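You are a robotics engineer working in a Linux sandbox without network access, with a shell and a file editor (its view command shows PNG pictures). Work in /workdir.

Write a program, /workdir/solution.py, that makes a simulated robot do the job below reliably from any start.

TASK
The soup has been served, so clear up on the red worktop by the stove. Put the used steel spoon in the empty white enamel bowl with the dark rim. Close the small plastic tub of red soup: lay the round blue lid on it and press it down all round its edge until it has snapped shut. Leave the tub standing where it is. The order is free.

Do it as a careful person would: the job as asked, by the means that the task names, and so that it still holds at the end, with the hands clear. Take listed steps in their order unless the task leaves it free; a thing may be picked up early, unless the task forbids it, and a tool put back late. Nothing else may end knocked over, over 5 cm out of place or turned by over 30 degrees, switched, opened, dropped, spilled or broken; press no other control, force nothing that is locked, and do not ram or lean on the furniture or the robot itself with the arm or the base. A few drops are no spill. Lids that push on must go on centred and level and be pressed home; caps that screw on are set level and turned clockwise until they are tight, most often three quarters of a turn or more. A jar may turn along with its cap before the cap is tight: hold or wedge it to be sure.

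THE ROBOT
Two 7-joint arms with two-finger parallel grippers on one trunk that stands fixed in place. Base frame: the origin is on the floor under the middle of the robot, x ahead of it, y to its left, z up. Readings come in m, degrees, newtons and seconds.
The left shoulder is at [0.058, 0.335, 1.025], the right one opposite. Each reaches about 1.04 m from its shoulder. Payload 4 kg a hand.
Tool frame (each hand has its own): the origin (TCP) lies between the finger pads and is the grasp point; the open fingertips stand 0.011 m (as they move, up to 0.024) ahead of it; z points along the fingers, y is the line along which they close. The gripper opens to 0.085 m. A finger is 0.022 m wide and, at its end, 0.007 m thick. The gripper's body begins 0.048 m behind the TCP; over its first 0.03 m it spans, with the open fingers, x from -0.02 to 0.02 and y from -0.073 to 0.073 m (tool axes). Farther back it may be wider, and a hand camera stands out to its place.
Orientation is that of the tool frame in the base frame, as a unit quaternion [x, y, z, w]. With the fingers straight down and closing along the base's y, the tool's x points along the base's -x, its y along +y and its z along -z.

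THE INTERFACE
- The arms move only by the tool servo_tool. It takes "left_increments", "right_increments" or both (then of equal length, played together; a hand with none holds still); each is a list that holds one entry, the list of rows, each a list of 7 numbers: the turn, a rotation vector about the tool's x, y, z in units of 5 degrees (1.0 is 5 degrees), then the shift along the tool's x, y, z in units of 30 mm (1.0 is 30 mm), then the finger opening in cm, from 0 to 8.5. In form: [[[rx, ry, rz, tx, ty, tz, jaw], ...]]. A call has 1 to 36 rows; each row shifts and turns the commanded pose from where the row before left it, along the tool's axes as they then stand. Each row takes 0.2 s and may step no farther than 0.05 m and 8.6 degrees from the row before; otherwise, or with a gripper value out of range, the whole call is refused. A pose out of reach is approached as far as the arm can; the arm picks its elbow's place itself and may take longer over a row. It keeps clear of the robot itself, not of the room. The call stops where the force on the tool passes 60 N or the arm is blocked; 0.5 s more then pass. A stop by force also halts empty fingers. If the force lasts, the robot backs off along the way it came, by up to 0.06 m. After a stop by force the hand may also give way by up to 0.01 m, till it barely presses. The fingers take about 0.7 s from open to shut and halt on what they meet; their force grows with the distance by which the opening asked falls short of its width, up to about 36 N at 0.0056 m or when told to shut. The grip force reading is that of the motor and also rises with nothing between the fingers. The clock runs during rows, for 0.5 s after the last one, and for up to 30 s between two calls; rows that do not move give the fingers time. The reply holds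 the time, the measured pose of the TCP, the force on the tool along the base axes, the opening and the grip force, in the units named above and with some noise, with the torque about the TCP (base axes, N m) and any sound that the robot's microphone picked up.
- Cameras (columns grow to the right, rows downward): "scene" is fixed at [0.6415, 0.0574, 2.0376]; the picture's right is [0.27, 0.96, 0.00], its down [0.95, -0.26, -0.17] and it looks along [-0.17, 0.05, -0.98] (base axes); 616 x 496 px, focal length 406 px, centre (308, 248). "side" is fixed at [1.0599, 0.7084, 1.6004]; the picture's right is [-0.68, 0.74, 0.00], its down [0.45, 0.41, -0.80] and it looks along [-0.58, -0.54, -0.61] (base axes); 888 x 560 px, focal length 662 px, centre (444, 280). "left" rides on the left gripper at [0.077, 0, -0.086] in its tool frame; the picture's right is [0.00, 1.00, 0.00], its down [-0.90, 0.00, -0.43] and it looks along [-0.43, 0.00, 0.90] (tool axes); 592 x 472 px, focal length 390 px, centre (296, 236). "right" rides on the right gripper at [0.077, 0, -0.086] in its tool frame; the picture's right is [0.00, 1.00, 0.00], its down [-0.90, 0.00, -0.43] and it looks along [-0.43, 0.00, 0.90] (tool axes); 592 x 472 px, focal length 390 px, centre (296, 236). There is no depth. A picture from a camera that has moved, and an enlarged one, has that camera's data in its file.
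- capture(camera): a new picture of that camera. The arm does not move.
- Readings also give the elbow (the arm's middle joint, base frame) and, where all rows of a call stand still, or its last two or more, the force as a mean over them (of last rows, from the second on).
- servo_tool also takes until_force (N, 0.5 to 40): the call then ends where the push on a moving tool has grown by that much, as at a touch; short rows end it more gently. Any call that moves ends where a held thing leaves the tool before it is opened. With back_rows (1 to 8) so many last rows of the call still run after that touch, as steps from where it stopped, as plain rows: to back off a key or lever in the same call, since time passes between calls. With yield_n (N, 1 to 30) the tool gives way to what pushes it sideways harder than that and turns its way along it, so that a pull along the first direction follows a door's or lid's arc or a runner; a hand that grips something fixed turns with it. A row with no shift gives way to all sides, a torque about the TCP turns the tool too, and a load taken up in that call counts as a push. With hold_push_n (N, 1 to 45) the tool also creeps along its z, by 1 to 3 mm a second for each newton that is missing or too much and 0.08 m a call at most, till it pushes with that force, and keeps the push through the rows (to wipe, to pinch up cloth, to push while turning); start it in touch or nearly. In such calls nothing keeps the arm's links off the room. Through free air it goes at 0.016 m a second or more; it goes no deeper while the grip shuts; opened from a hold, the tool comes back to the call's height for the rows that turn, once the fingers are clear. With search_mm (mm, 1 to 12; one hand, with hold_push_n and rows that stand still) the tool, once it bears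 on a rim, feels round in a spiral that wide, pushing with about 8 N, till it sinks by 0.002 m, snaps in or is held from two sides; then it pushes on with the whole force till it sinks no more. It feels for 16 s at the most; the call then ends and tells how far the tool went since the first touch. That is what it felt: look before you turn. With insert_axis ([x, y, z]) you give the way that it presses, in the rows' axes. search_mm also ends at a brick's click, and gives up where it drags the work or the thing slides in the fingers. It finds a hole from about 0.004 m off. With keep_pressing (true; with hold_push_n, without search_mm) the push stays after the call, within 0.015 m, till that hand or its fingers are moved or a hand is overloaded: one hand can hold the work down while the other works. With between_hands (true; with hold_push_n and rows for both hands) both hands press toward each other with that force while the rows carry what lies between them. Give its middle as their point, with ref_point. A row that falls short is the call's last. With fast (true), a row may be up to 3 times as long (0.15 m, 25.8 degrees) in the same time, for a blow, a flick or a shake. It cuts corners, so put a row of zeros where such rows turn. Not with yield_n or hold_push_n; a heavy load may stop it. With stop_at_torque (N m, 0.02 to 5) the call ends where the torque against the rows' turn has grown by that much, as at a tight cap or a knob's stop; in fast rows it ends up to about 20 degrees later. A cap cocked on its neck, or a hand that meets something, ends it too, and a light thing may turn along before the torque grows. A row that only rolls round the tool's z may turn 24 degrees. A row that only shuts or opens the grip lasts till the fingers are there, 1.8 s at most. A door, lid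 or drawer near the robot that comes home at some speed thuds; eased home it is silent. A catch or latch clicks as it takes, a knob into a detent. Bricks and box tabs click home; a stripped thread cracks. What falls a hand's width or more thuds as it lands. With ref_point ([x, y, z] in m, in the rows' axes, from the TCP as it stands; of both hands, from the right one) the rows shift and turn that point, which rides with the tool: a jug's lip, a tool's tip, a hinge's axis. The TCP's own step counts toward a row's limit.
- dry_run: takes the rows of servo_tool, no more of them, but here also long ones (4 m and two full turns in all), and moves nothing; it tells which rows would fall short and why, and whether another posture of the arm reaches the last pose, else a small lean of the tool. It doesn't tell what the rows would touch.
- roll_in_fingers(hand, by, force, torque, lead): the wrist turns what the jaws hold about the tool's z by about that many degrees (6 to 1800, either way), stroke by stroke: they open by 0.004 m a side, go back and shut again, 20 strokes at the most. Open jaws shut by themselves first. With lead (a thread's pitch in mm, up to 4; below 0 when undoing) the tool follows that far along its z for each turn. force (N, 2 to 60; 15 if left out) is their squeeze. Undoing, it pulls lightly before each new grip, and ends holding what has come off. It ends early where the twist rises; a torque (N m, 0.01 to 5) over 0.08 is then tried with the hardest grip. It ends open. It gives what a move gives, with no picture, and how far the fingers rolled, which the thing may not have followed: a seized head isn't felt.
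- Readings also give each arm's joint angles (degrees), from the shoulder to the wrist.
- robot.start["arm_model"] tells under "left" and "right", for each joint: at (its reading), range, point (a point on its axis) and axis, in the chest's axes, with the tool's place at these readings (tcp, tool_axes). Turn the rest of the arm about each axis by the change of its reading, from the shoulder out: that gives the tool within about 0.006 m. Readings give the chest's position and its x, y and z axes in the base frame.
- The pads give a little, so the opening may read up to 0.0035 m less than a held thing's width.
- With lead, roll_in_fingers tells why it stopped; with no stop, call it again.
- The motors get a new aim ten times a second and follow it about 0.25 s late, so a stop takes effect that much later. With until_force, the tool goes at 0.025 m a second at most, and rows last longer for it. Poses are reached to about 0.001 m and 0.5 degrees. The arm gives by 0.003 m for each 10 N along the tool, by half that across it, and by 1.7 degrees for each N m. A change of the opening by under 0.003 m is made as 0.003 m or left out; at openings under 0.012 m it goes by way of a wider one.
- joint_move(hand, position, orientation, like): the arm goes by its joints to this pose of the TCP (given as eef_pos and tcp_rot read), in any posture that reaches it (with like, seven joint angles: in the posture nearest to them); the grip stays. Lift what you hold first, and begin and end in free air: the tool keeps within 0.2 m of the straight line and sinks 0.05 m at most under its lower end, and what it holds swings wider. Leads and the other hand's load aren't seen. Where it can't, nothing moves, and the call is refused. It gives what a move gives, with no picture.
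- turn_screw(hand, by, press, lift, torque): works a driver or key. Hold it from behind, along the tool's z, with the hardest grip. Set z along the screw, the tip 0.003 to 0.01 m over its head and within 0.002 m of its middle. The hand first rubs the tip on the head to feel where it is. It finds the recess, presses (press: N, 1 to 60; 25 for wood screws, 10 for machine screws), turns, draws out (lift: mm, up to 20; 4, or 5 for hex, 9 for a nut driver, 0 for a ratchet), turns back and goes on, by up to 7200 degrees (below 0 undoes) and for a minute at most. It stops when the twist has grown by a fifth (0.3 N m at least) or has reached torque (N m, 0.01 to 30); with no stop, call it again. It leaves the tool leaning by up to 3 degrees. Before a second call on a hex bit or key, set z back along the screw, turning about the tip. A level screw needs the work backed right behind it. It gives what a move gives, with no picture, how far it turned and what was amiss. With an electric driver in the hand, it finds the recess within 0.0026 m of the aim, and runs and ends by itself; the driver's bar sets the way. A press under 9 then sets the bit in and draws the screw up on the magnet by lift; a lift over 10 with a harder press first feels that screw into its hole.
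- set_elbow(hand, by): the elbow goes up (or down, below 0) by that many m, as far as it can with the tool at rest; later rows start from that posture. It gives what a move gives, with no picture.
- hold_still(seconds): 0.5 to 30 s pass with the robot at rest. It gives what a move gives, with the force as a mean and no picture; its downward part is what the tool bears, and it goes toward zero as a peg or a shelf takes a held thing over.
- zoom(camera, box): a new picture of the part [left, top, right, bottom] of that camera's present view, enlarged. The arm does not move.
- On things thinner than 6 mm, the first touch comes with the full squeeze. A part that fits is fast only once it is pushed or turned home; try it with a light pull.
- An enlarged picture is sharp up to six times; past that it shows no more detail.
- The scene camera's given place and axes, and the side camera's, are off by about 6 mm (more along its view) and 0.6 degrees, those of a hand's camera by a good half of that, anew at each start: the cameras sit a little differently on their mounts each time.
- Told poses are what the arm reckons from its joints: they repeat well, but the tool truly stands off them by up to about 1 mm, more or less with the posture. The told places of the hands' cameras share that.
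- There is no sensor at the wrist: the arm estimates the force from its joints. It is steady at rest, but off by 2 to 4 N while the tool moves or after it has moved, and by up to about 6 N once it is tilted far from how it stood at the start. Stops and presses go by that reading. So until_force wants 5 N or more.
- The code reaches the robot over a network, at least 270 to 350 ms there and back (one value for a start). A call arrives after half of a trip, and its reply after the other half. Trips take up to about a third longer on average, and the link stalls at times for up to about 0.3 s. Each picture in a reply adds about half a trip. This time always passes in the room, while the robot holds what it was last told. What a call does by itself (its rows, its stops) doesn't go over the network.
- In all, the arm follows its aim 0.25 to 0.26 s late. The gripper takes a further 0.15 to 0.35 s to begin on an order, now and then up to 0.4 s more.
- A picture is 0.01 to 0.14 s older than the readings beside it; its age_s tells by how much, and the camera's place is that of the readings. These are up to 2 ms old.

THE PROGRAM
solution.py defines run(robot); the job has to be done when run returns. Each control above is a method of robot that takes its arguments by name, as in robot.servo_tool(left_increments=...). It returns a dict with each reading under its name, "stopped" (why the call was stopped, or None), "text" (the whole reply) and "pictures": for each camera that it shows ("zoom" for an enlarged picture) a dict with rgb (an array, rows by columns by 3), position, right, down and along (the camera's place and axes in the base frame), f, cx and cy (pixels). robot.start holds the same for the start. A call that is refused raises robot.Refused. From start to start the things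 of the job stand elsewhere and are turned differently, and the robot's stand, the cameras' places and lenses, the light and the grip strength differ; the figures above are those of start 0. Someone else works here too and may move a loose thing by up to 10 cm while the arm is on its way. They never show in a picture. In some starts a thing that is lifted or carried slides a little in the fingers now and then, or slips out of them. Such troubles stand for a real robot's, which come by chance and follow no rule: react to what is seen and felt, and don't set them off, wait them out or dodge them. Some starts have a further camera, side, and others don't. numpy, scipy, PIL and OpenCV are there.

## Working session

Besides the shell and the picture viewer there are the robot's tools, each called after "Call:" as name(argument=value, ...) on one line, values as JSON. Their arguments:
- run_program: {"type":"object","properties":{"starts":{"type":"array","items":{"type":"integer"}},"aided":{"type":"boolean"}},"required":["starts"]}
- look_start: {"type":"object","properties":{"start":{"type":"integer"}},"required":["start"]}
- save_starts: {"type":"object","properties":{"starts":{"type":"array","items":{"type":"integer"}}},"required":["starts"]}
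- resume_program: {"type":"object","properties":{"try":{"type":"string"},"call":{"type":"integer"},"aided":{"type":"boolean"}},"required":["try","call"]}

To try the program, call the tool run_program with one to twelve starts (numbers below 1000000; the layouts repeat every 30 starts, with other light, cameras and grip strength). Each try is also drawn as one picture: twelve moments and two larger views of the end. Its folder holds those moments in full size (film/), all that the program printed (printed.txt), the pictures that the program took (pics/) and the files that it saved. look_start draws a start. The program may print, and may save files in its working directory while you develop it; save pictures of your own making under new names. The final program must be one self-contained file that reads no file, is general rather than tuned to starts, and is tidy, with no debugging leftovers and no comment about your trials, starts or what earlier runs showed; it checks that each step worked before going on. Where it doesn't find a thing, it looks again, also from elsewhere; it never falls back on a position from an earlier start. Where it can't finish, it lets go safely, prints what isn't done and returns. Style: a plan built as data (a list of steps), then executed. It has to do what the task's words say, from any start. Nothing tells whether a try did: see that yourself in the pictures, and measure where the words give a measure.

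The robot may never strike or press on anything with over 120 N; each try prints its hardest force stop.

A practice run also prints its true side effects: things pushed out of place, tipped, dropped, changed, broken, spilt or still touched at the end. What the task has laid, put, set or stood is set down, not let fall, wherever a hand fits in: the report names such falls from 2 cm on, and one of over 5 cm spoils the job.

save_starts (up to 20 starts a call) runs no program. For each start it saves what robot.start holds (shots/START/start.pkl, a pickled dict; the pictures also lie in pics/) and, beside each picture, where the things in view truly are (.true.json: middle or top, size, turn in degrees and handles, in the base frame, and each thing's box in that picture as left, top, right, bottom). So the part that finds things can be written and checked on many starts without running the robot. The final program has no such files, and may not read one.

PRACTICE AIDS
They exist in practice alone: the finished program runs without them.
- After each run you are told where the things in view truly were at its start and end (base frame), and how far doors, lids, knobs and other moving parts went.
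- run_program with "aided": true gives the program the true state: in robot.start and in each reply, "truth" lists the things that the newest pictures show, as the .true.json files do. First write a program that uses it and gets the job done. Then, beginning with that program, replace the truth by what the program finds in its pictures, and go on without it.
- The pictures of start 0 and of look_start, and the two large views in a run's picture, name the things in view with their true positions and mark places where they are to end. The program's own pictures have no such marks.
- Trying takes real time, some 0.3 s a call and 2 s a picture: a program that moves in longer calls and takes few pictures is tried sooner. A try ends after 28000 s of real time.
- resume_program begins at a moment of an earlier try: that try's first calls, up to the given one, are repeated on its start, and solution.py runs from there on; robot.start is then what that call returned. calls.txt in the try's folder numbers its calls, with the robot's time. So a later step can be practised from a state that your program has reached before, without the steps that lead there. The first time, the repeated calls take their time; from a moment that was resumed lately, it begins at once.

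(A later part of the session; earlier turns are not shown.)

```bash
cd /workdir; cat parts/g_job.py parts/h_spoon.py
```

```text
# ---------------------------------------------------------------- what is known of the scene

@dataclass
class Scene:
    """Round things are given by the middle of their top. `spoon` lies on the worktop; `handle` stands out of the bowl."""
    top: Worktop = None
    bowl: np.ndarray = None
    tub: np.ndarray = None
    lid: np.ndarray = None
    spoon: Spoon = None
    handle: np.ndarray = None
    lid_up: np.ndarray = None

    @property
    def complete(self):
        return not (self.bowl is None or self.tub is None or self.lid is None or (self.spoon is None and self.handle is None))

    @property
    def covered(self):
        return self.lid is not None and self.tub is not None and self.lid[2] > TUB_Z - 0.01 and apart(self.lid, self.tub) < 0.04

    @property
    def centred(self):
        return self.covered and apart(self.lid, self.tub) < 0.007 and self.lid_up[2] > np.cos(np.radians(2.5))

    def note(self, view):
        """Fill in what is still missing from this picture."""
        if self.bowl is None:
            self.bowl = find_bowl(view, self.top)
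        if self.spoon is None and self.handle is None:
            self.spoon = find_spoon(view, self.top)
            if self.spoon is None and self.bowl is not None:
                self.handle = find_handle(view, self.bowl)
        if self.lid is None:
            self.lid, self.lid_up = find_lid(view, self.top)
        if self.tub is None and self.lid is not None and self.lid[2] > TUB_Z - 0.01:
            self.tub = find_tub_under(view, self.lid)
        if self.tub is None:
            self.tub = find_tub(view, self.top)

    def can_slide(self, path, radius, itself):
        """Whether a thing sliding along the path (first axis) keeps off the others, or at least comes no nearer to them."""
        to_stove = TOP_WIDTH - self.top.local(path)[..., 1]
        free = to_stove.min(0) > np.minimum(radius, to_stove[0] - 0.001)
        for name, foot_radius in (('lid', LID_R), ('tub', TUB_R), ('bowl', BOWL_R - 0.005)):
            if name != itself and getattr(self, name) is not None:
                distance = apart(path, getattr(self, name))
                free &= distance.min(0) > np.minimum(radius + foot_radius, distance[0] - 0.001)
        return free

    def room(self, *without):
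        shapes = {'tub': TUB, 'lid': LID, 'handle': (0.025, 0.025, 0.01)}
        posts = [(getattr(self, name), shape) for name, shape in shapes.items() if name not in without and getattr(self, name) is not None]
        return Room(self.top, posts, self.bowl, 0.4 if self.tub is None else np.clip(self.top.local(self.tub)[0] + 0.075, 0.4, 0.455))


class Job:
    def __init__(self, robot):
        self.robot, self.scene = robot, Scene()
        self.arms = {side: Arm(robot, side) for side in ('left', 'right')}
        self.arm = None  # the one at work
        self.way = None  # what one step has planned for the next
        self.resists = False  # the lid would not snap as it lies
        self.shut = False

    def take(self, side):
        """Make this arm the one at work, with the other out of its way."""
        self.arms['right' if side == 'left' else 'left'].park(self.scene.room())
        self.arm = self.arms[side]
        return self.arm


# Places to look from: the arm, the camera's u, v and height, and the hand's azimuth (from u) and tilt.
VANTAGES = [('left', -0.03, 0.2, 1.41, 0, 44), ('left', 0.1, 0.27, 1.3, 0, 50), ('left', -0.1, 0.2, 1.3, 0, 42),
            ('right', 0.12, -0.1, 1.33, 70, 55)]


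def locate_worktop(job):
    for _ in range(2):
        for camera in ('scene', 'side', 'right', 'left'):
            if camera in job.robot.start['pictures']:
                top = find_worktop(View(job.robot.capture(camera=camera)['pictures'][camera]))
                if top:
                    return top
        for arm in job.arms.values():
            arm.park(job.scene.room())
    raise Trouble('the worktop is not to be seen')


def look_from(job, side, u, v, z, azimuth, tilt):
    arm, top, room = job.take(side), job.scene.top, job.scene.room()
    axes = tool_axes(top.azimuth + azimuth, tilt, 180)
    pose = top.point(u, v, z) - axes @ [0.077, 0, -0.086], axes
    arm.swing(pose, arm.plan(room, pick([pose, pose], None), OPEN, np.zeros(1))[1], room)
    arm.set_jaws(OPEN)
    return arm.look()


def survey(job):
    """Find everything anew, looking from one place after another while something is missing."""
    job.scene.top = job.scene.top or locate_worktop(job)
    scene = Scene(job.scene.top)
    for vantage in VANTAGES:
        try:
            view = look_from(job, *vantage)
        except Trouble as trouble:
            print(f'Cannot look from there: {trouble}.')
            continue
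        top, support = fit_worktop(view, scene.top, 0.03)
        if support > 0.6 and scene.top is job.scene.top:
            scene.top = top
        scene.note(view)
        if scene.complete:
            break
    job.scene = scene


# ---------------------------------------------------------------- the spoon

EDGE_GAP, FACE_GAP = 0.04, 0.025  # openings for taking the handle by its edges and by its faces
HANDLE_THICK = 0.003
SPOON_INSIDE = 0.044  # how far inside the front edge the spoon's middle is left for taking it
SPOON_ALONG = np.arange(-0.09, 0.091, 0.015)
SPOON_RADII = np.where(SPOON_ALONG > 0.035, 0.025, 0.015)  # with some room to spare


def look_at_spoon(job):
    """The spoon as seen from close by; it has to be about where it was."""
    known = job.scene.spoon
    spoon, support = fit_spoon(job.arm.look(), known)
    if support < 0.2 or apart(spoon.centre, known.centre) > 0.01 or abs(wrap(spoon.azimuth - known.azimuth)) > 5:
        raise Trouble('the spoon is no longer where it was')
    job.scene.spoon = spoon
    return spoon


def face_pinch(spoon, roll):
    return edge_on(spoon.point(-0.068) + HANDLE_THICK / 2 * UP, spoon.azimuth, roll=roll)


def carry_stops(pinch, bowl, azimuth, roll):
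    """Off the worktop, up past the rim, over the bowl, and down till the head is at its floor and the handle at its rim."""
    release = edge_on(at_height(bowl - 0.086 * heading(azimuth), BOWL_Z + 0.016), azimuth, 52, roll)
    return [shifted(pinch, 0.02 * UP), shifted(pinch, 0.135 * UP), shifted(release, 0.11 * UP), release]


def ways_to_bowl(job, spoons):
    """Ways of taking these spoons by the handle's faces and leaning them in the bowl: which spoon, the hand's roll,
    the spoon's azimuth in the bowl, the stops and the cost (infinite for a handle that does not overhang enough)."""
    scene, chain = job.scene, job.arms['left'].chain
    which, roll, azimuth = grid(np.arange(len(spoons.azimuth)), (-90, 90), (-40, -20, 0, 20)).T
    spoons = Spoon(spoons.centre[which], spoons.azimuth[which])
    pinch = face_pinch(spoons, roll)
    stops = pinch_stops(pinch) + carry_stops(pinch, scene.bowl, azimuth, roll)
    stops = [entry_above(chain, scene.top, stops[0]), *stops, *leaving_stops(chain, scene.top, stops[-1])]
    free = scene.room().is_clear(carried(hand_balls(FACE_GAP) + [0, 0, 0, 0.003], pinch))
    free &= (apart(spoons.point(SPOON_ALONG[:, None]), scene.bowl) > BOWL_R + SPOON_RADII[:, None] - 0.01).all(0)
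    return which, roll, azimuth, stops, np.where(free, np.abs(azimuth) / 30 + 0.3 * (roll > 0), np.inf)


def spoon_slides(job):
    """Slides that end just inside the front edge: the shift, the turn, the share of the shift made before turning, and
    the cost. The cheap ones leave the handle over the edge so that it can be taken; the others come nearer to that."""
    scene, spoon, top = job.scene, job.scene.spoon, job.scene.top
    v, twist = grid(np.arange(0.15, 0.31, 0.03), np.arange(-210, 211, 15)).T
    ends = Spoon(top.point(SPOON_INSIDE, v, TOP_Z), spoon.azimuth + twist)
    which, _, _, stops, costs = ways_to_bowl(job, ends)
    usable = np.nonzero(np.isfinite(costs))[0]
    good = which[usable[job.arms['left'].passable(scene.room(), pick(stops, usable), FACE_GAP)[0]]]
    choices, skew = np.bincount(good, minlength=len(v)), np.abs(wrap(ends.azimuth - top.azimuth + 20))
    cost = np.where(choices, 10 / (1 + choices) + skew / 40 + 10 * np.abs(v - 0.23), 6 + skew / 15 + 20 * v) + np.abs(twist) / 180
    which, lead = grid(np.arange(len(v)), (0, 0.5, 1)).T
    shift, twist, cost = (values[which.astype(int)] for values in (ends.centre - spoon.centre, twist, cost))
    share = np.linspace(0, 1, 20)[:, None]
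    path = Spoon(spoon.centre + np.r_[share * lead, lead + share * (1 - lead)][..., None] * shift, spoon.azimuth + np.r_[0 * share, share] * twist)
    free = scene.can_slide(np.moveaxis(path.point(SPOON_ALONG[:, None, None]), 0, -2), SPOON_RADII, 'spoon').all(-1)
    free &= (apart(shift, 0 * shift) > 0.015) | (twist != 0)
    return shift[free], twist[free], lead[free], cost[free] + 0.2 * lead[free]


def spoon_holds(spoon):
    """Ways of holding a lying spoon: where along it, the hand's axes, whether the fingers pinch the handle's edges
    or, for a spoon too far off for that, just press on it, and the cost."""
    pinches = grid((-0.062, -0.04, -0.015, 0.005), [spoon.azimuth], np.arange(-55, 56, 11), (0, 180), [1])
    presses = grid((-0.03, -0.06), (-45, -15, 15), (20, 35, 50), [180], [0])
    along, azimuth, tilt, roll, pinched = np.r_[pinches, presses].T
    cost = (tilt / 50) ** 2 + 25 * np.abs(along + 0.04) + 0.5 * (tilt * (roll - 90) < -900) + 25 * (1 - pinched)
    return along, tool_axes(azimuth, tilt, roll), pinched > 0, cost


def sliding_stops(hold, spoon, shift, twist, lead):
    """The poses of a hand that holds the spoon: before it turns, halfway through the turn, and at the end."""
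    stops = []
    for share in (0, 0.5, 1):
        rotation, moved = turn('z', share * twist), np.asarray(lead + share * (1 - lead))[..., None] * shift
        stops.append((spoon.centre + moved + turned(rotation, hold[0] - spoon.centre), rotation @ hold[1]))
    return stops


def plan_slide(job):
    """The cheapest way for either arm to slide the spoon: the arm, its first posture and stops, the hold and the slide."""
    scene, room, ways = job.scene, job.scene.room(), []
    (*holds, hold_cost), (*slides, slide_cost) = spoon_holds(scene.spoon), spoon_slides(job)
    h, s = grid(np.arange(len(hold_cost)), np.arange(len(slide_cost))).T
    (along, axes, pinched), slide = (values[h] for values in holds), [values[s] for values in slides]
    start = fingertip_pose(scene.spoon.point(along), axes)
    path = [shifted(stop, 0.006 * UP) for stop in sliding_stops(start, scene.spoon, *slide)]
    free = room.is_clear(carried(hand_balls(EDGE_GAP), shifted(fingertip_pose(scene.spoon.point(holds[0]), holds[1]), 0.006 * UP)))[h]
    cost = np.where(free & (pinched | (np.abs(slide[1]) <= 60)), hold_cost[h] + slide_cost[s], np.inf)
    for side, arm in job.arms.items():
        lifted = shifted(path[-1], 0.02 * UP)
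        stops = [*approach_stops(arm.chain, scene.top, start), *path, lifted, *leaving_stops(arm.chain, scene.top, lifted)]
        with contextlib.suppress(Trouble):
            best, posture = arm.plan(room, stops, EDGE_GAP, cost)
            ways.append((side, posture, pick(stops[:2], best), (along[best], axes[best], pinched[best]), [values[best] for values in slide]))
            cost = np.where(cost < cost[best] - 1, cost, np.inf)
    if not ways:
        raise Trouble('neither arm can slide the spoon')
    return ways[-1]


def touch_down(arm, pose, press):
    """Feel down to what the fingertips meet at this pose, and aim `press` (m) deeper. Returns the height of the touch."""
    for _ in range(3):
        if arm.feel(shifted(pose, -0.012 * UP), 5) and arm.pose[0][2] < pose[0][2] + 0.005:
            height = arm.aim[0][2]
            arm.move(shifted(arm.aim, -press * UP))
            return height
    raise Trouble('the fingertips did not touch down where expected')


def slide_spoon(job):
    side, posture, (entry, hover), (along, axes, pinched), (shift, twist, lead) = plan_slide(job)
    arm, planned = job.take(side), job.scene.spoon
    arm.set_jaws(EDGE_GAP if pinched else 0.0)
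    arm.swing(entry, posture, job.scene.room())
    arm.move(hover)
    spoon = look_at_spoon(job)
    askew = spoon.azimuth - planned.azimuth
    hold = fingertip_pose(spoon.point(along) + (0 if pinched else HANDLE_THICK) * UP, turn('z', askew) @ axes)
    arm.move(shifted(hold, 0.025 * UP), pace=0.015)
    arm.settle(shifted(hold, 0.012 * UP))
    look_at_spoon(job)
    height = touch_down(arm, hold, 0.003 if pinched else 0.007)
    arm.set_jaws(0.0)
    if pinched and abs(arm.gap - handle_width(along)) > 0.003:
        arm.set_jaws(EDGE_GAP)
        raise Trouble('the fingers missed the spoon')
    hold = at_height(hold[0], height + (0.001 if pinched else -0.007)), hold[1]
    arm.move(hold, *sliding_stops(hold, spoon, shift + planned.centre - spoon.centre, twist - askew, lead), pace=0.008, swing=5)
    arm.set_jaws(EDGE_GAP if pinched else 0.0)
    arm.move(shifted(arm.aim, 0.025 * UP), pace=0.008)
    arm.withdraw(job.scene.top)


def bring_spoon_to_edge(job):
    for _ in range(4):
        scene = job.scene
        if scene.spoon is None or scene.bowl is None:
            raise Trouble('the spoon or the bowl is not to be seen')
        _, roll, azimuth, stops, costs = ways_to_bowl(job, Spoon(scene.spoon.centre[None], np.array([scene.spoon.azimuth])))
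        with contextlib.suppress(Trouble):
            best, posture = job.arms['left'].plan(scene.room(), stops, FACE_GAP, costs)
            job.way = roll[best], azimuth[best], pick(stops, best)[0], posture
            return
        slide_spoon(job)
        survey(job)
    raise Trouble('the spoon does not get to the edge')


def pinch_faces(arm, pinch, thickness, name):
    """Come in level over and under a thing's overhanging part, and shut the fingers on it."""
    _, level, pinch = pinch_stops(pinch)
    arm.settle(level, pace=0.015)
    if arm.feel(shifted(pinch, arm.aim[0] - level[0]), 6, pace=0.004):
        raise Trouble(f'the fingers met something on the way to the {name}')
    opening = arm.jaw
    arm.set_jaws(0.0)
    if not arm.holds or abs(arm.gap - thickness) > 0.002:
        arm.set_jaws(opening)
        arm.move(level, pace=0.008)
        raise Trouble(f'the fingers missed the {name}')


def pick_up_spoon(job):
    scene, arm, (roll, azimuth, entry, posture) = job.scene, job.take('left'), job.way
    arm.swing(entry, posture, scene.room())
    arm.set_jaws(FACE_GAP)
    arm.move(pinch_stops(face_pinch(scene.spoon, roll))[0])
    pinch = face_pinch(look_at_spoon(job), roll)
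    pinch_faces(arm, pinch, HANDLE_THICK, 'spoon')
    for stop in carry_stops(pinch, scene.bowl, azimuth, roll)[:2]:
        arm.move(stop, pace=0.015)


def set_spoon_in_bowl(job):
    scene, arm, (roll, azimuth, *_) = job.scene, job.arm, job.way
    arm.move(carry_stops(arm.aim, scene.bowl, azimuth, roll)[2], pace=0.02, swing=5)
    view = arm.look()
    bowl, support = fit_round(view, np.log(view.pale + 15), BOWL, scene.bowl, 0.7)
    if support < 0.3 or apart(bowl, scene.bowl) > 0.01:
        raise Trouble('the bowl is no longer where it was')
    if not arm.holds:
        raise Trouble('the spoon is no longer in the fingers')
    release = carry_stops(arm.aim, bowl, azimuth, roll)[3]
    arm.trail.append(arm.aim)
    if arm.feel(shifted(release, 0.02 * UP), 6, pace=0.005):
        raise Trouble('the spoon met something over the bowl')
    arm.feel(shifted(release, arm.aim[0] - arm.pose[0]), 6)
    arm.set_jaws(0.02)
    arm.move(shifted(arm.aim, -0.02 * arm.aim[1][:, 2]), pace=0.005)
    arm.withdraw(scene.top)
```

```bash
cd /workdir; cat parts/i_lid.py parts/j_plan.py; cat xdev.py; cat xspoon.py; cat show.sh par.sh
```

```text
# ---------------------------------------------------------------- the lid

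PUSH_GAP, PINCH_GAP = 0.045, 0.035
LID_INSIDE = 0.024  # how far inside the free edge the lid's middle is left for taking it
PINCH_DEPTH = 0.015  # how far the fingertips reach in over its rim
CARRY_Z = 1.06  # high enough for the lid to clear the tub even if it sags in the fingers


def pushing_pose(lid, way, axes, gap, low):
    """Poses at which the fingers, reaching down to `low`, just touch a lid from behind so as to push it `way`."""
    half = gap / 2
    points = grid((-0.011, 0, 0.011), (-half - 0.007, -half, half, half + 0.007), tip_reach(gap) - np.arange(0, 0.03, 0.001))
    points = points @ np.swapaxes(axes, -1, -2)
    height = low - points[..., 2].min(-1)
    touches = points[..., 2] + height[..., None] <= lid[..., 2:]
    across = np.cross(UP, way)
    middle = (turned(points, across) * touches).sum(-1, keepdims=True) / touches.sum(-1, keepdims=True)
    chord = np.sqrt(np.maximum(LID_R ** 2 - (turned(points, across) - middle) ** 2, 0))
    behind = np.where(touches, chord + turned(points, way), 0).max(-1, keepdims=True)
    return at_height(lid - behind * way - middle * across, height), axes


def look_at_lid(job, most=0.008):
    """The lid on the worktop as seen from close by, and the worktop's edge with it; both have to be about where they were."""
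    scene, view = job.scene, job.arm.look()
    lid, support = fit_round(view, view.blue, LID, scene.lid, 60, most)
    if support < 0.2 or apart(lid, scene.lid) > most:
        raise Trouble('the lid is no longer where it was')
    top, support = fit_worktop(view, scene.top, 0.008)
    if support > 0.3 and abs(top.local(lid) - scene.top.local(lid))[1] < 0.006:
        scene.top = top
    scene.lid = lid


def slide_lid(job):
    """Push the lid with two fingers to the free edge, or, where the tub is in the way, first to the front."""
    scene, top, room, arm = job.scene, job.scene.top, job.scene.room('lid'), job.take('right')
    goals = np.r_[grid(np.arange(0.05, 0.33, 0.01), [LID_INSIDE]), grid((0.07, 0.11), (0.08, 0.14, 0.2))]
    which, tilt, roll = grid(np.arange(len(goals)), (20, 30, 8, -15), (180, 0)).T
    u, v = goals[which].T
    goal, low = top.point(u, v, TOP_Z + LID_H), TOP_Z + 0.003
    lid = at_height(scene.lid, TOP_Z + LID_H)
    way = unit(goal - lid)
    axes = tool_axes(bearing(-way), tilt, roll)
    start, end = (pushing_pose(centre, way, axes, PUSH_GAP, low) for centre in (lid - 0.012 * way, goal))
    stops = approach_stops(arm.chain, top, start) + [start, end, shifted(end, 0.03 * UP - 0.008 * way)]
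    path = lid + np.linspace(0, 1, 20)[:, None, None] * (goal - lid)
    free = (apart(goal, scene.tub) > 0.125) & (apart(goal, lid) > np.where(v > LID_INSIDE, 0.03, 0.004))
    free &= scene.can_slide(path, LID_R, 'lid')
    cost = (20 * apart(goal, lid) + np.abs(tilt - 20) / 20 + 0.3 * (roll == 0) + 6 * (v > LID_INSIDE)
            + 60 * np.maximum(0.15 - apart(goal, scene.tub), 0) + 60 * np.maximum(0.07 - u, 0))
    best, posture = arm.plan(room, stops, PUSH_GAP, np.where(free, cost, np.inf))
    stops, way, axes = pick(stops, best), way[best], axes[best]
    arm.set_jaws(PUSH_GAP)
    arm.swing(stops[0], posture, room)
    arm.move(stops[1])
    look_at_lid(job)
    goal = scene.top.point(*top.local(goal[best]))
    start, end = (pushing_pose(centre, way, axes, PUSH_GAP, low) for centre in (scene.lid - 0.012 * way, goal))
    arm.move(shifted(start, 0.025 * UP), pace=0.015)
    if not shows_lid(arm.look(), scene.lid):
        raise Trouble('the lid is no longer where it was')
    if arm.feel(start, 6, pace=0.003) or arm.feel(end, 10, pace=0.005):
        raise Trouble('the fingers met something while pushing the lid')
    arm.move(shifted(end, -0.008 * way), pace=0.004)
    arm.move(shifted(end, 0.03 * UP - 0.008 * way), arm.chain.drawn_in(shifted(end, 0.1 * UP), 0.71), pace=0.015)
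    scene.lid = goal
    look_at_lid(job, 0.02)
    arm.withdraw(top)


def lid_pinch(lid, azimuth):
    return edge_on(lid - (LID_R - PINCH_DEPTH) * heading(azimuth) - LID_H / 2 * UP, azimuth)


def lift_stops(pinch, inward):
    """Off the worktop and, as soon as the lower finger allows, in over it."""
    rise = CARRY_Z - TOP_Z - LID_H / 2
    return [shifted(pinch, 0.02 * UP), shifted(pinch, 0.04 * UP + 0.5 * inward), shifted(pinch, 0.075 * UP + inward), shifted(pinch, rise * UP + inward)]


def laying_stops(tub, azimuth):
    """High and low over the tub; the lid on its rim and the lower finger just outside it; that finger lowered; drawn
    back; and pushing the lid on, while rising with its near edge."""
    stops = ((LID_R + 0.01, CARRY_Z, 92), (LID_R + 0.01, TUB_Z + 0.035, 92), (LID_R, TUB_Z + 0.007, 92),
             (LID_R, TUB_Z - 0.003, 87), (LID_R + 0.027, TUB_Z - 0.003, 87), (LID_R - 0.002, TUB_Z + 0.003, 87))
    return [edge_on(at_height(tub - radius * heading(azimuth), z + 0 * azimuth), azimuth, tilt) for radius, z, tilt in stops]


def plan_lid(job):
    """The azimuths at which the hand takes the lid and lays it on, how far inward it lifts it, and the first stop and posture."""
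    scene, arm = job.scene, job.arms['right']
    take, lay, inward = grid(np.arange(-20, 46, 5), np.arange(-20, 46, 5), (0.05, 0.025, 0)).T
    cost = (np.abs(take - 10) + np.abs(lay - 10) + np.abs(take - lay)) / 30 - 40 * inward
    take, lay, inward = take + scene.top.azimuth + 90, lay + scene.top.azimuth + 90, np.outer(inward, scene.top.v)
    free = (apart(scene.lid + inward, scene.tub) > 0.122) & (scene.bowl is None or apart(scene.lid + inward, scene.bowl) > 0.145)
    stops = pinch_stops(lid_pinch(scene.lid, take))
    stops = [entry_above(arm.chain, scene.top, stops[0]), *stops]
    room = scene.room('lid', 'tub')
    free &= room.is_clear(carried(hand_balls(PINCH_GAP) + [0, 0, 0, 0.002], stops[-1]))
    stops += lift_stops(stops[-1], inward) + laying_stops(scene.tub, lay)
    best, posture = arm.plan(room, stops, 0.026, np.where(free, cost, np.inf))
    return take[best], lay[best], inward[best], pick(stops, best)[0], posture


def bring_lid_to_edge(job):
    scene = job.scene
    if scene.lid is None or scene.tub is None:
        raise Trouble('the lid or the tub is not to be seen')
    for _ in range(3):
        if scene.top.local(scene.lid)[1] < LID_INSIDE + 0.008 and apart(scene.lid, scene.tub) > 0.122:
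            job.way = plan_lid(job)
            return
        slide_lid(job)
    raise Trouble('the lid does not get to the edge')


def pick_up_lid(job):
    scene, arm, (azimuth, _, inward, entry, posture) = job.scene, job.take('right'), job.way
    arm.swing(entry, posture, scene.room())
    arm.set_jaws(PINCH_GAP)
    arm.move(pinch_stops(lid_pinch(scene.lid, azimuth))[0])
    look_at_lid(job)
    pinch = lid_pinch(scene.lid, azimuth)
    pinch_faces(arm, pinch, LID_H, 'lid')
    for stop in lift_stops(pinch, inward):
        arm.move(stop, pace=0.012)
    lid_in_hand(arm, arm.look())


def lid_in_hand(arm, view):
    """Where the lid is in the fingers. It can sag about the pinched edge, but has to be about level."""
    edge = arm.pose[0] + arm.pose[1] @ [0, LID_H / 2, tip_reach(0) - PINCH_DEPTH]
    sags = arm.pose[1] @ turn('x', np.arange(0, 37, 4))
    lid, normal, support = max((fit_tilted_lid(view, edge + LID_R * axes[:, 2], axes[:, 1], 0.004) for axes in sags), key=lambda fit: fit[2])
    if not arm.holds or support < 0.5 or normal[2] < np.cos(np.radians(12)):
        raise Trouble('the lid has slipped in the fingers')
    return lid


def lay_lid(job):
    """Lay the lid on the rim, short of the middle by the finger under it, and push it on till it drops into place."""
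    scene, arm, azimuth = job.scene, job.arm, job.way[1]
    for stop in laying_stops(scene.tub, azimuth)[:2]:
        arm.move(stop, pace=0.015, swing=4)
        view = arm.look()
        lid = lid_in_hand(arm, view)
        tub, support = fit_round(view, view.pale, TUB, scene.tub, 50, 0.01)
        if support < 0.3 or apart(tub, scene.tub) > 0.01:
            raise Trouble('the tub is no longer where it was')
    across = heading(azimuth + 90)
    stops = laying_stops(tub - across * ((lid - arm.pose[0]) @ across), azimuth)[2:]
    above = shifted(stops[0], 0.02 * UP)
    arm.settle(above)
    down, lowered, back, pushed = (shifted(stop, arm.aim[0] - above[0]) for stop in stops)
    arm.feel(down, 6)
    arm.set_jaws(0.014)
    arm.move(lowered, pace=0.002, swing=1)
    arm.set_jaws(0.026)
    arm.move(back, pace=0.004)
    arm.set_jaws(0.0)
    arm.move(pushed, pace=0.0015)
    arm.withdraw(scene.top)


def look_at_cover(job, entry, posture, hover):
    """Bring the open hand over the tub and see the lid from close by; it has to be about where it was."""
    job.arm.set_jaws(OPEN)
    job.arm.swing(entry, posture, job.scene.room())
    job.arm.move(hover)
    lid, _, support = fit_tilted_lid(job.arm.look(), job.scene.lid)
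    if support < 0.3 or apart(lid, job.scene.lid) > 0.008:
        raise Trouble('the tub is no longer where it was')
    return lid


def centre_lid(job):
    """Push a lid that lies askew on the rim into place, from the side on which it hangs over and rising with its edge."""
    scene, arm = job.scene, job.take('right')
    offset = at_height(scene.tub - scene.lid, 0)
    veer, azimuth, tilt, roll = grid(np.arange(-60, 61, 20), np.arange(-45, 76, 15), (10, 25, 40, 50), (180, 120, 240)).T
    way, axes = heading(bearing(offset - 0.1 * scene.lid_up) + veer), tool_axes(azimuth, tilt, roll)
    start = pushing_pose(at_height(scene.lid - 0.007 * way, TUB_Z + 0.002), way, axes, 0.0, TUB_Z - 0.009 - 0.022 * np.sin(np.radians(tilt)))
    end = shifted(start, (np.maximum(way @ offset, 0.003)[:, None] + 0.009) * way + 0.006 * UP)
    stops = approach_stops(arm.chain, scene.top, fingertip_pose(scene.lid, axes, OPEN))[:2]
    stops += [shifted(start, 0.035 * UP), start, end, shifted(end, -0.006 * way), shifted(end, 0.03 * UP - 0.006 * way)]
    cost = (veer / 25) ** 2 + tilt / 20 + 4 * np.abs((axes[..., 1] * way).sum(1)) + (roll != 180)
    best, posture = arm.plan(scene.room('lid', 'tub'), stops, 0.0, cost)
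    entry, hover, *stops = pick(stops, best)
    correction = at_height(look_at_cover(job, entry, posture, hover) - scene.lid, 0)
    above, start, end, *away = (shifted(stop, correction) for stop in stops)
    arm.set_jaws(0.0)
    arm.settle(above, pace=0.02)
    if arm.feel(start, 6, pace=0.003):
        raise Trouble('the fingers met something beside the lid')
    arm.move(end, pace=0.0015)
    arm.move(*away, pace=0.004)
    arm.move(hover, entry)
    job.resists = False


def edge_points(lid):
    """Where to press round the lid's edge: just inside the tub's foot, so that the tub cannot tip."""
    return lid + 0.044 * heading(np.arange(0, 360, 45))


def snap_lid(job):
    """Press on two opposite sides of the edge at once, so that the lid goes on level."""
    scene, arm = job.scene, job.take('right')
    lid = at_height(scene.lid, TUB_Z + 0.005)
    azimuth, tilt = grid(np.arange(-45, 76, 15), (15, 25, 35, 45, 55)).T
    axes = tool_axes(azimuth, tilt, 180)
    stops = approach_stops(arm.chain, scene.top, fingertip_pose(lid, axes, OPEN))
    stops += [fingertip_pose(point + z * UP, axes) for point in edge_points(lid) for z in (0.015, -0.005)]
    best, posture = arm.plan(scene.room('lid', 'tub'), stops, 0.0, np.abs(tilt - 25) / 15 + np.abs(azimuth - 15) / 60)
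    job.way = entry, hover = pick(stops[:2], best)
    scene.lid = at_height(look_at_cover(job, entry, posture, hover), lid[2])
    press = fingertip_pose(scene.lid, axes[best], OPEN)
    arm.move(shifted(press, 0.015 * UP))
    arm.feel(shifted(press, -0.04 * UP), 32)
    arm.move(shifted(press, 0.02 * UP), pace=0.005)
    job.resists = 'snap' not in arm.heard
    if job.resists:
        raise Trouble('the lid did not snap shut')


def press_round_edge(job):
    arm, lid, axes = job.arm, job.scene.lid, job.arm.aim[1]
    arm.move(fingertip_pose(lid + 0.02 * UP, axes))
    arm.set_jaws(0.0)
    for point in edge_points(lid):
        press = fingertip_pose(point, axes)
        arm.move(shifted(press, 0.008 * UP), pace=0.015)
        if not arm.feel(shifted(press, -0.03 * UP), 12, pace=0.003):
            raise Trouble('the lid is not under the fingertips')
        arm.move(shifted(press, 0.008 * UP), pace=0.006)
    job.shut = True
    arm.move(fingertip_pose(lid + 0.03 * UP, axes), *job.way[::-1])


# ---------------------------------------------------------------- the plan

@dataclass
class Goal:
    name: str
    steps: list
    tries: int
    done: callable
    ready: callable = lambda job: True


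PLAN = [
    Goal('put the spoon in the bowl', [bring_spoon_to_edge, pick_up_spoon, set_spoon_in_bowl], tries=20,
         done=lambda job: job.scene.handle is not None),
    Goal('lay the lid on the tub', [bring_lid_to_edge, pick_up_lid, lay_lid], tries=20,
         done=lambda job: job.scene.covered),
    Goal('centre the lid', [centre_lid], tries=4, ready=lambda job: job.scene.covered,
         done=lambda job: job.shut or (job.scene.centred and not job.resists)),
    Goal('press the lid shut all round', [snap_lid, press_round_edge], tries=6, ready=lambda job: job.scene.covered,
         done=lambda job: job.scene.covered and job.shut),
]


def recover(job):
    """Take what is held back to where it came from, let go, and get the hand up into free air."""
    arm = job.arm
    try:
        if arm and arm.holds and arm.trail:
            origin, *stops = arm.trail
            if stops:
                arm.move(*stops[::-1], pace=0.012, swing=4)
            arm.feel(origin, 5)
            arm.set_jaws(arm.gap + 0.02)
    except Trouble as trouble:
        print(f'While putting it back: {trouble}.')
    try:
        if arm:
            if arm.jaw == 0 and not arm.holds:
                arm.set_jaws(0.012)
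            arm.withdraw(job.scene.top)
    except Trouble as trouble:
        print(f'While withdrawing: {trouble}.')


def run(robot):
    job = Job(robot)
    tries = {goal.name: goal.tries for goal in PLAN}
    while True:
        try:
            survey(job)
        except Trouble as trouble:
            print(f'Cannot go on: {trouble}.')
            break
        goal = next((goal for goal in PLAN if tries[goal.name] and goal.ready(job) and not goal.done(job)), None)
        if goal is None:
            break
        tries[goal.name] -= 1
        print(f'Now: {goal.name}.')
        try:
            for step in goal.steps:
                step(job)
        except Trouble as trouble:
            print(f'That did not work: {trouble}.')
            recover(job)
    for goal in PLAN:
        print(f'{"Done" if goal.done(job) else "NOT DONE"}: {goal.name}.')


# ======== development only
import functools, time as _time
np.set_printoptions(suppress=True, precision=4, linewidth=200)
SHOW = ('spoon', 'enamel bowl', 'soup tub', 'soup tub lid')
VERBOSE = False; _print = print; _log = open('log.txt', 'w')
def print(*a, **k):
    _print(*a, file=_log, flush=True)
    if VERBOSE or not str(a[0]).startswith((' ', 'LAY')): _print(*a)
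def _fmt(x):
    if isinstance(x, tuple): return '(' + ', '.join(_fmt(y) for y in x) + ')'
    if isinstance(x, float): return '%.3f' % x
    return str(x)
def _trace(name):
    f = globals()[name]
    @functools.wraps(f)
    def g(*a, **k):
        r = f(*a, **k); print('   ', name, '->', _fmt(r)); return r
    globals()[name] = g
for _n in ('fit_worktop', 'fit_round', 'plan_slide', 'find_lid', 'find_tub', 'find_bowl', 'fit_spoon', 'lid_in_hand', 'look_at_cover', 'find_handle', 'find_tub_under', 'plan_lid'):
    if _n in globals(): _trace(_n)
_ftl = fit_tilted_lid
def fit_tilted_lid(view, guess, normal=UP, reach=0.012):
    r = _ftl(view, guess, normal, reach)
    print('    fit_tilted_lid' if reach > 0.005 else '     in hand', '->', _fmt(r)); return r
class Spy:
    def __init__(s, robot): s.r = robot; s.start = robot.start; s.Refused = robot.Refused; s.n = 0
    def __getattr__(s, name):
        def call(**k):
            s.n += 1
            try: r = getattr(s.r, name)(**k)
            except s.r.Refused as e:
                print('  #%d %s REFUSED %s' % (s.n, name, e)); raise
            if name == 'capture':
                print('  #%d capture %s' % (s.n, k['camera']), '; '.join('%s %s y%s t%s %s' % (t['name'].split()[-1], t['centre'], t.get('yaw'), t['tilt'], t['foot_top_z']) for t in r.get('truth', []) if t['name'] in SHOW))
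            else:
                h = k.get('hand') or ('left' if 'left_increments' in k else 'right')
                extra = [l[:90] for l in r['text'].split('\n') if not l.startswith(('left_', 'right_', 'chest', 'time', 'right joints', 'left joints'))]
                print('  #%d %s %s t=%.0f' % (s.n, name, h[0], r['time']), r[h + '_eef_pos'], 'F', r[h + '_force'], 'gap', r[h + '_finger_gap'], 'G', r[h + '_grip_force'], np.round(r[h + '_joint angles']).astype(int), *extra)
            return r
        return call
if 'run' in globals():
    _run = run
    def run(robot): _run(Spy(robot))

del PLAN[1:]
#!/bin/bash
# show.sh rundir [pattern]
cut -c1-420 $1/log.txt | sed -e 's/np.float64//g; s/array//g; s/stopped in row \([0-9]*\) ([a-z]* hand): /STOP\1 /; s/the force on the tool changed by as much.*/force/; s/servo_tool/sv/' | grep -E "${2:-.}"
#!/bin/bash
export OMP_NUM_THREADS=1 OPENBLAS_NUM_THREADS=1
S=${4:-t_sim.py}
(python3 $S $1 $2 $3 $(seq 0 2 29) > tmp/a.txt 2>&1 & python3 $S $1 $2 $3 $(seq 1 2 29) > tmp/b.txt 2>&1; wait); cat tmp/a.txt tmp/b.txt | grep -v "NOT DONE" | awk '/!!/{if(++n>1)next} !/!!/{n=0} {print}' | cut -c1-330
```

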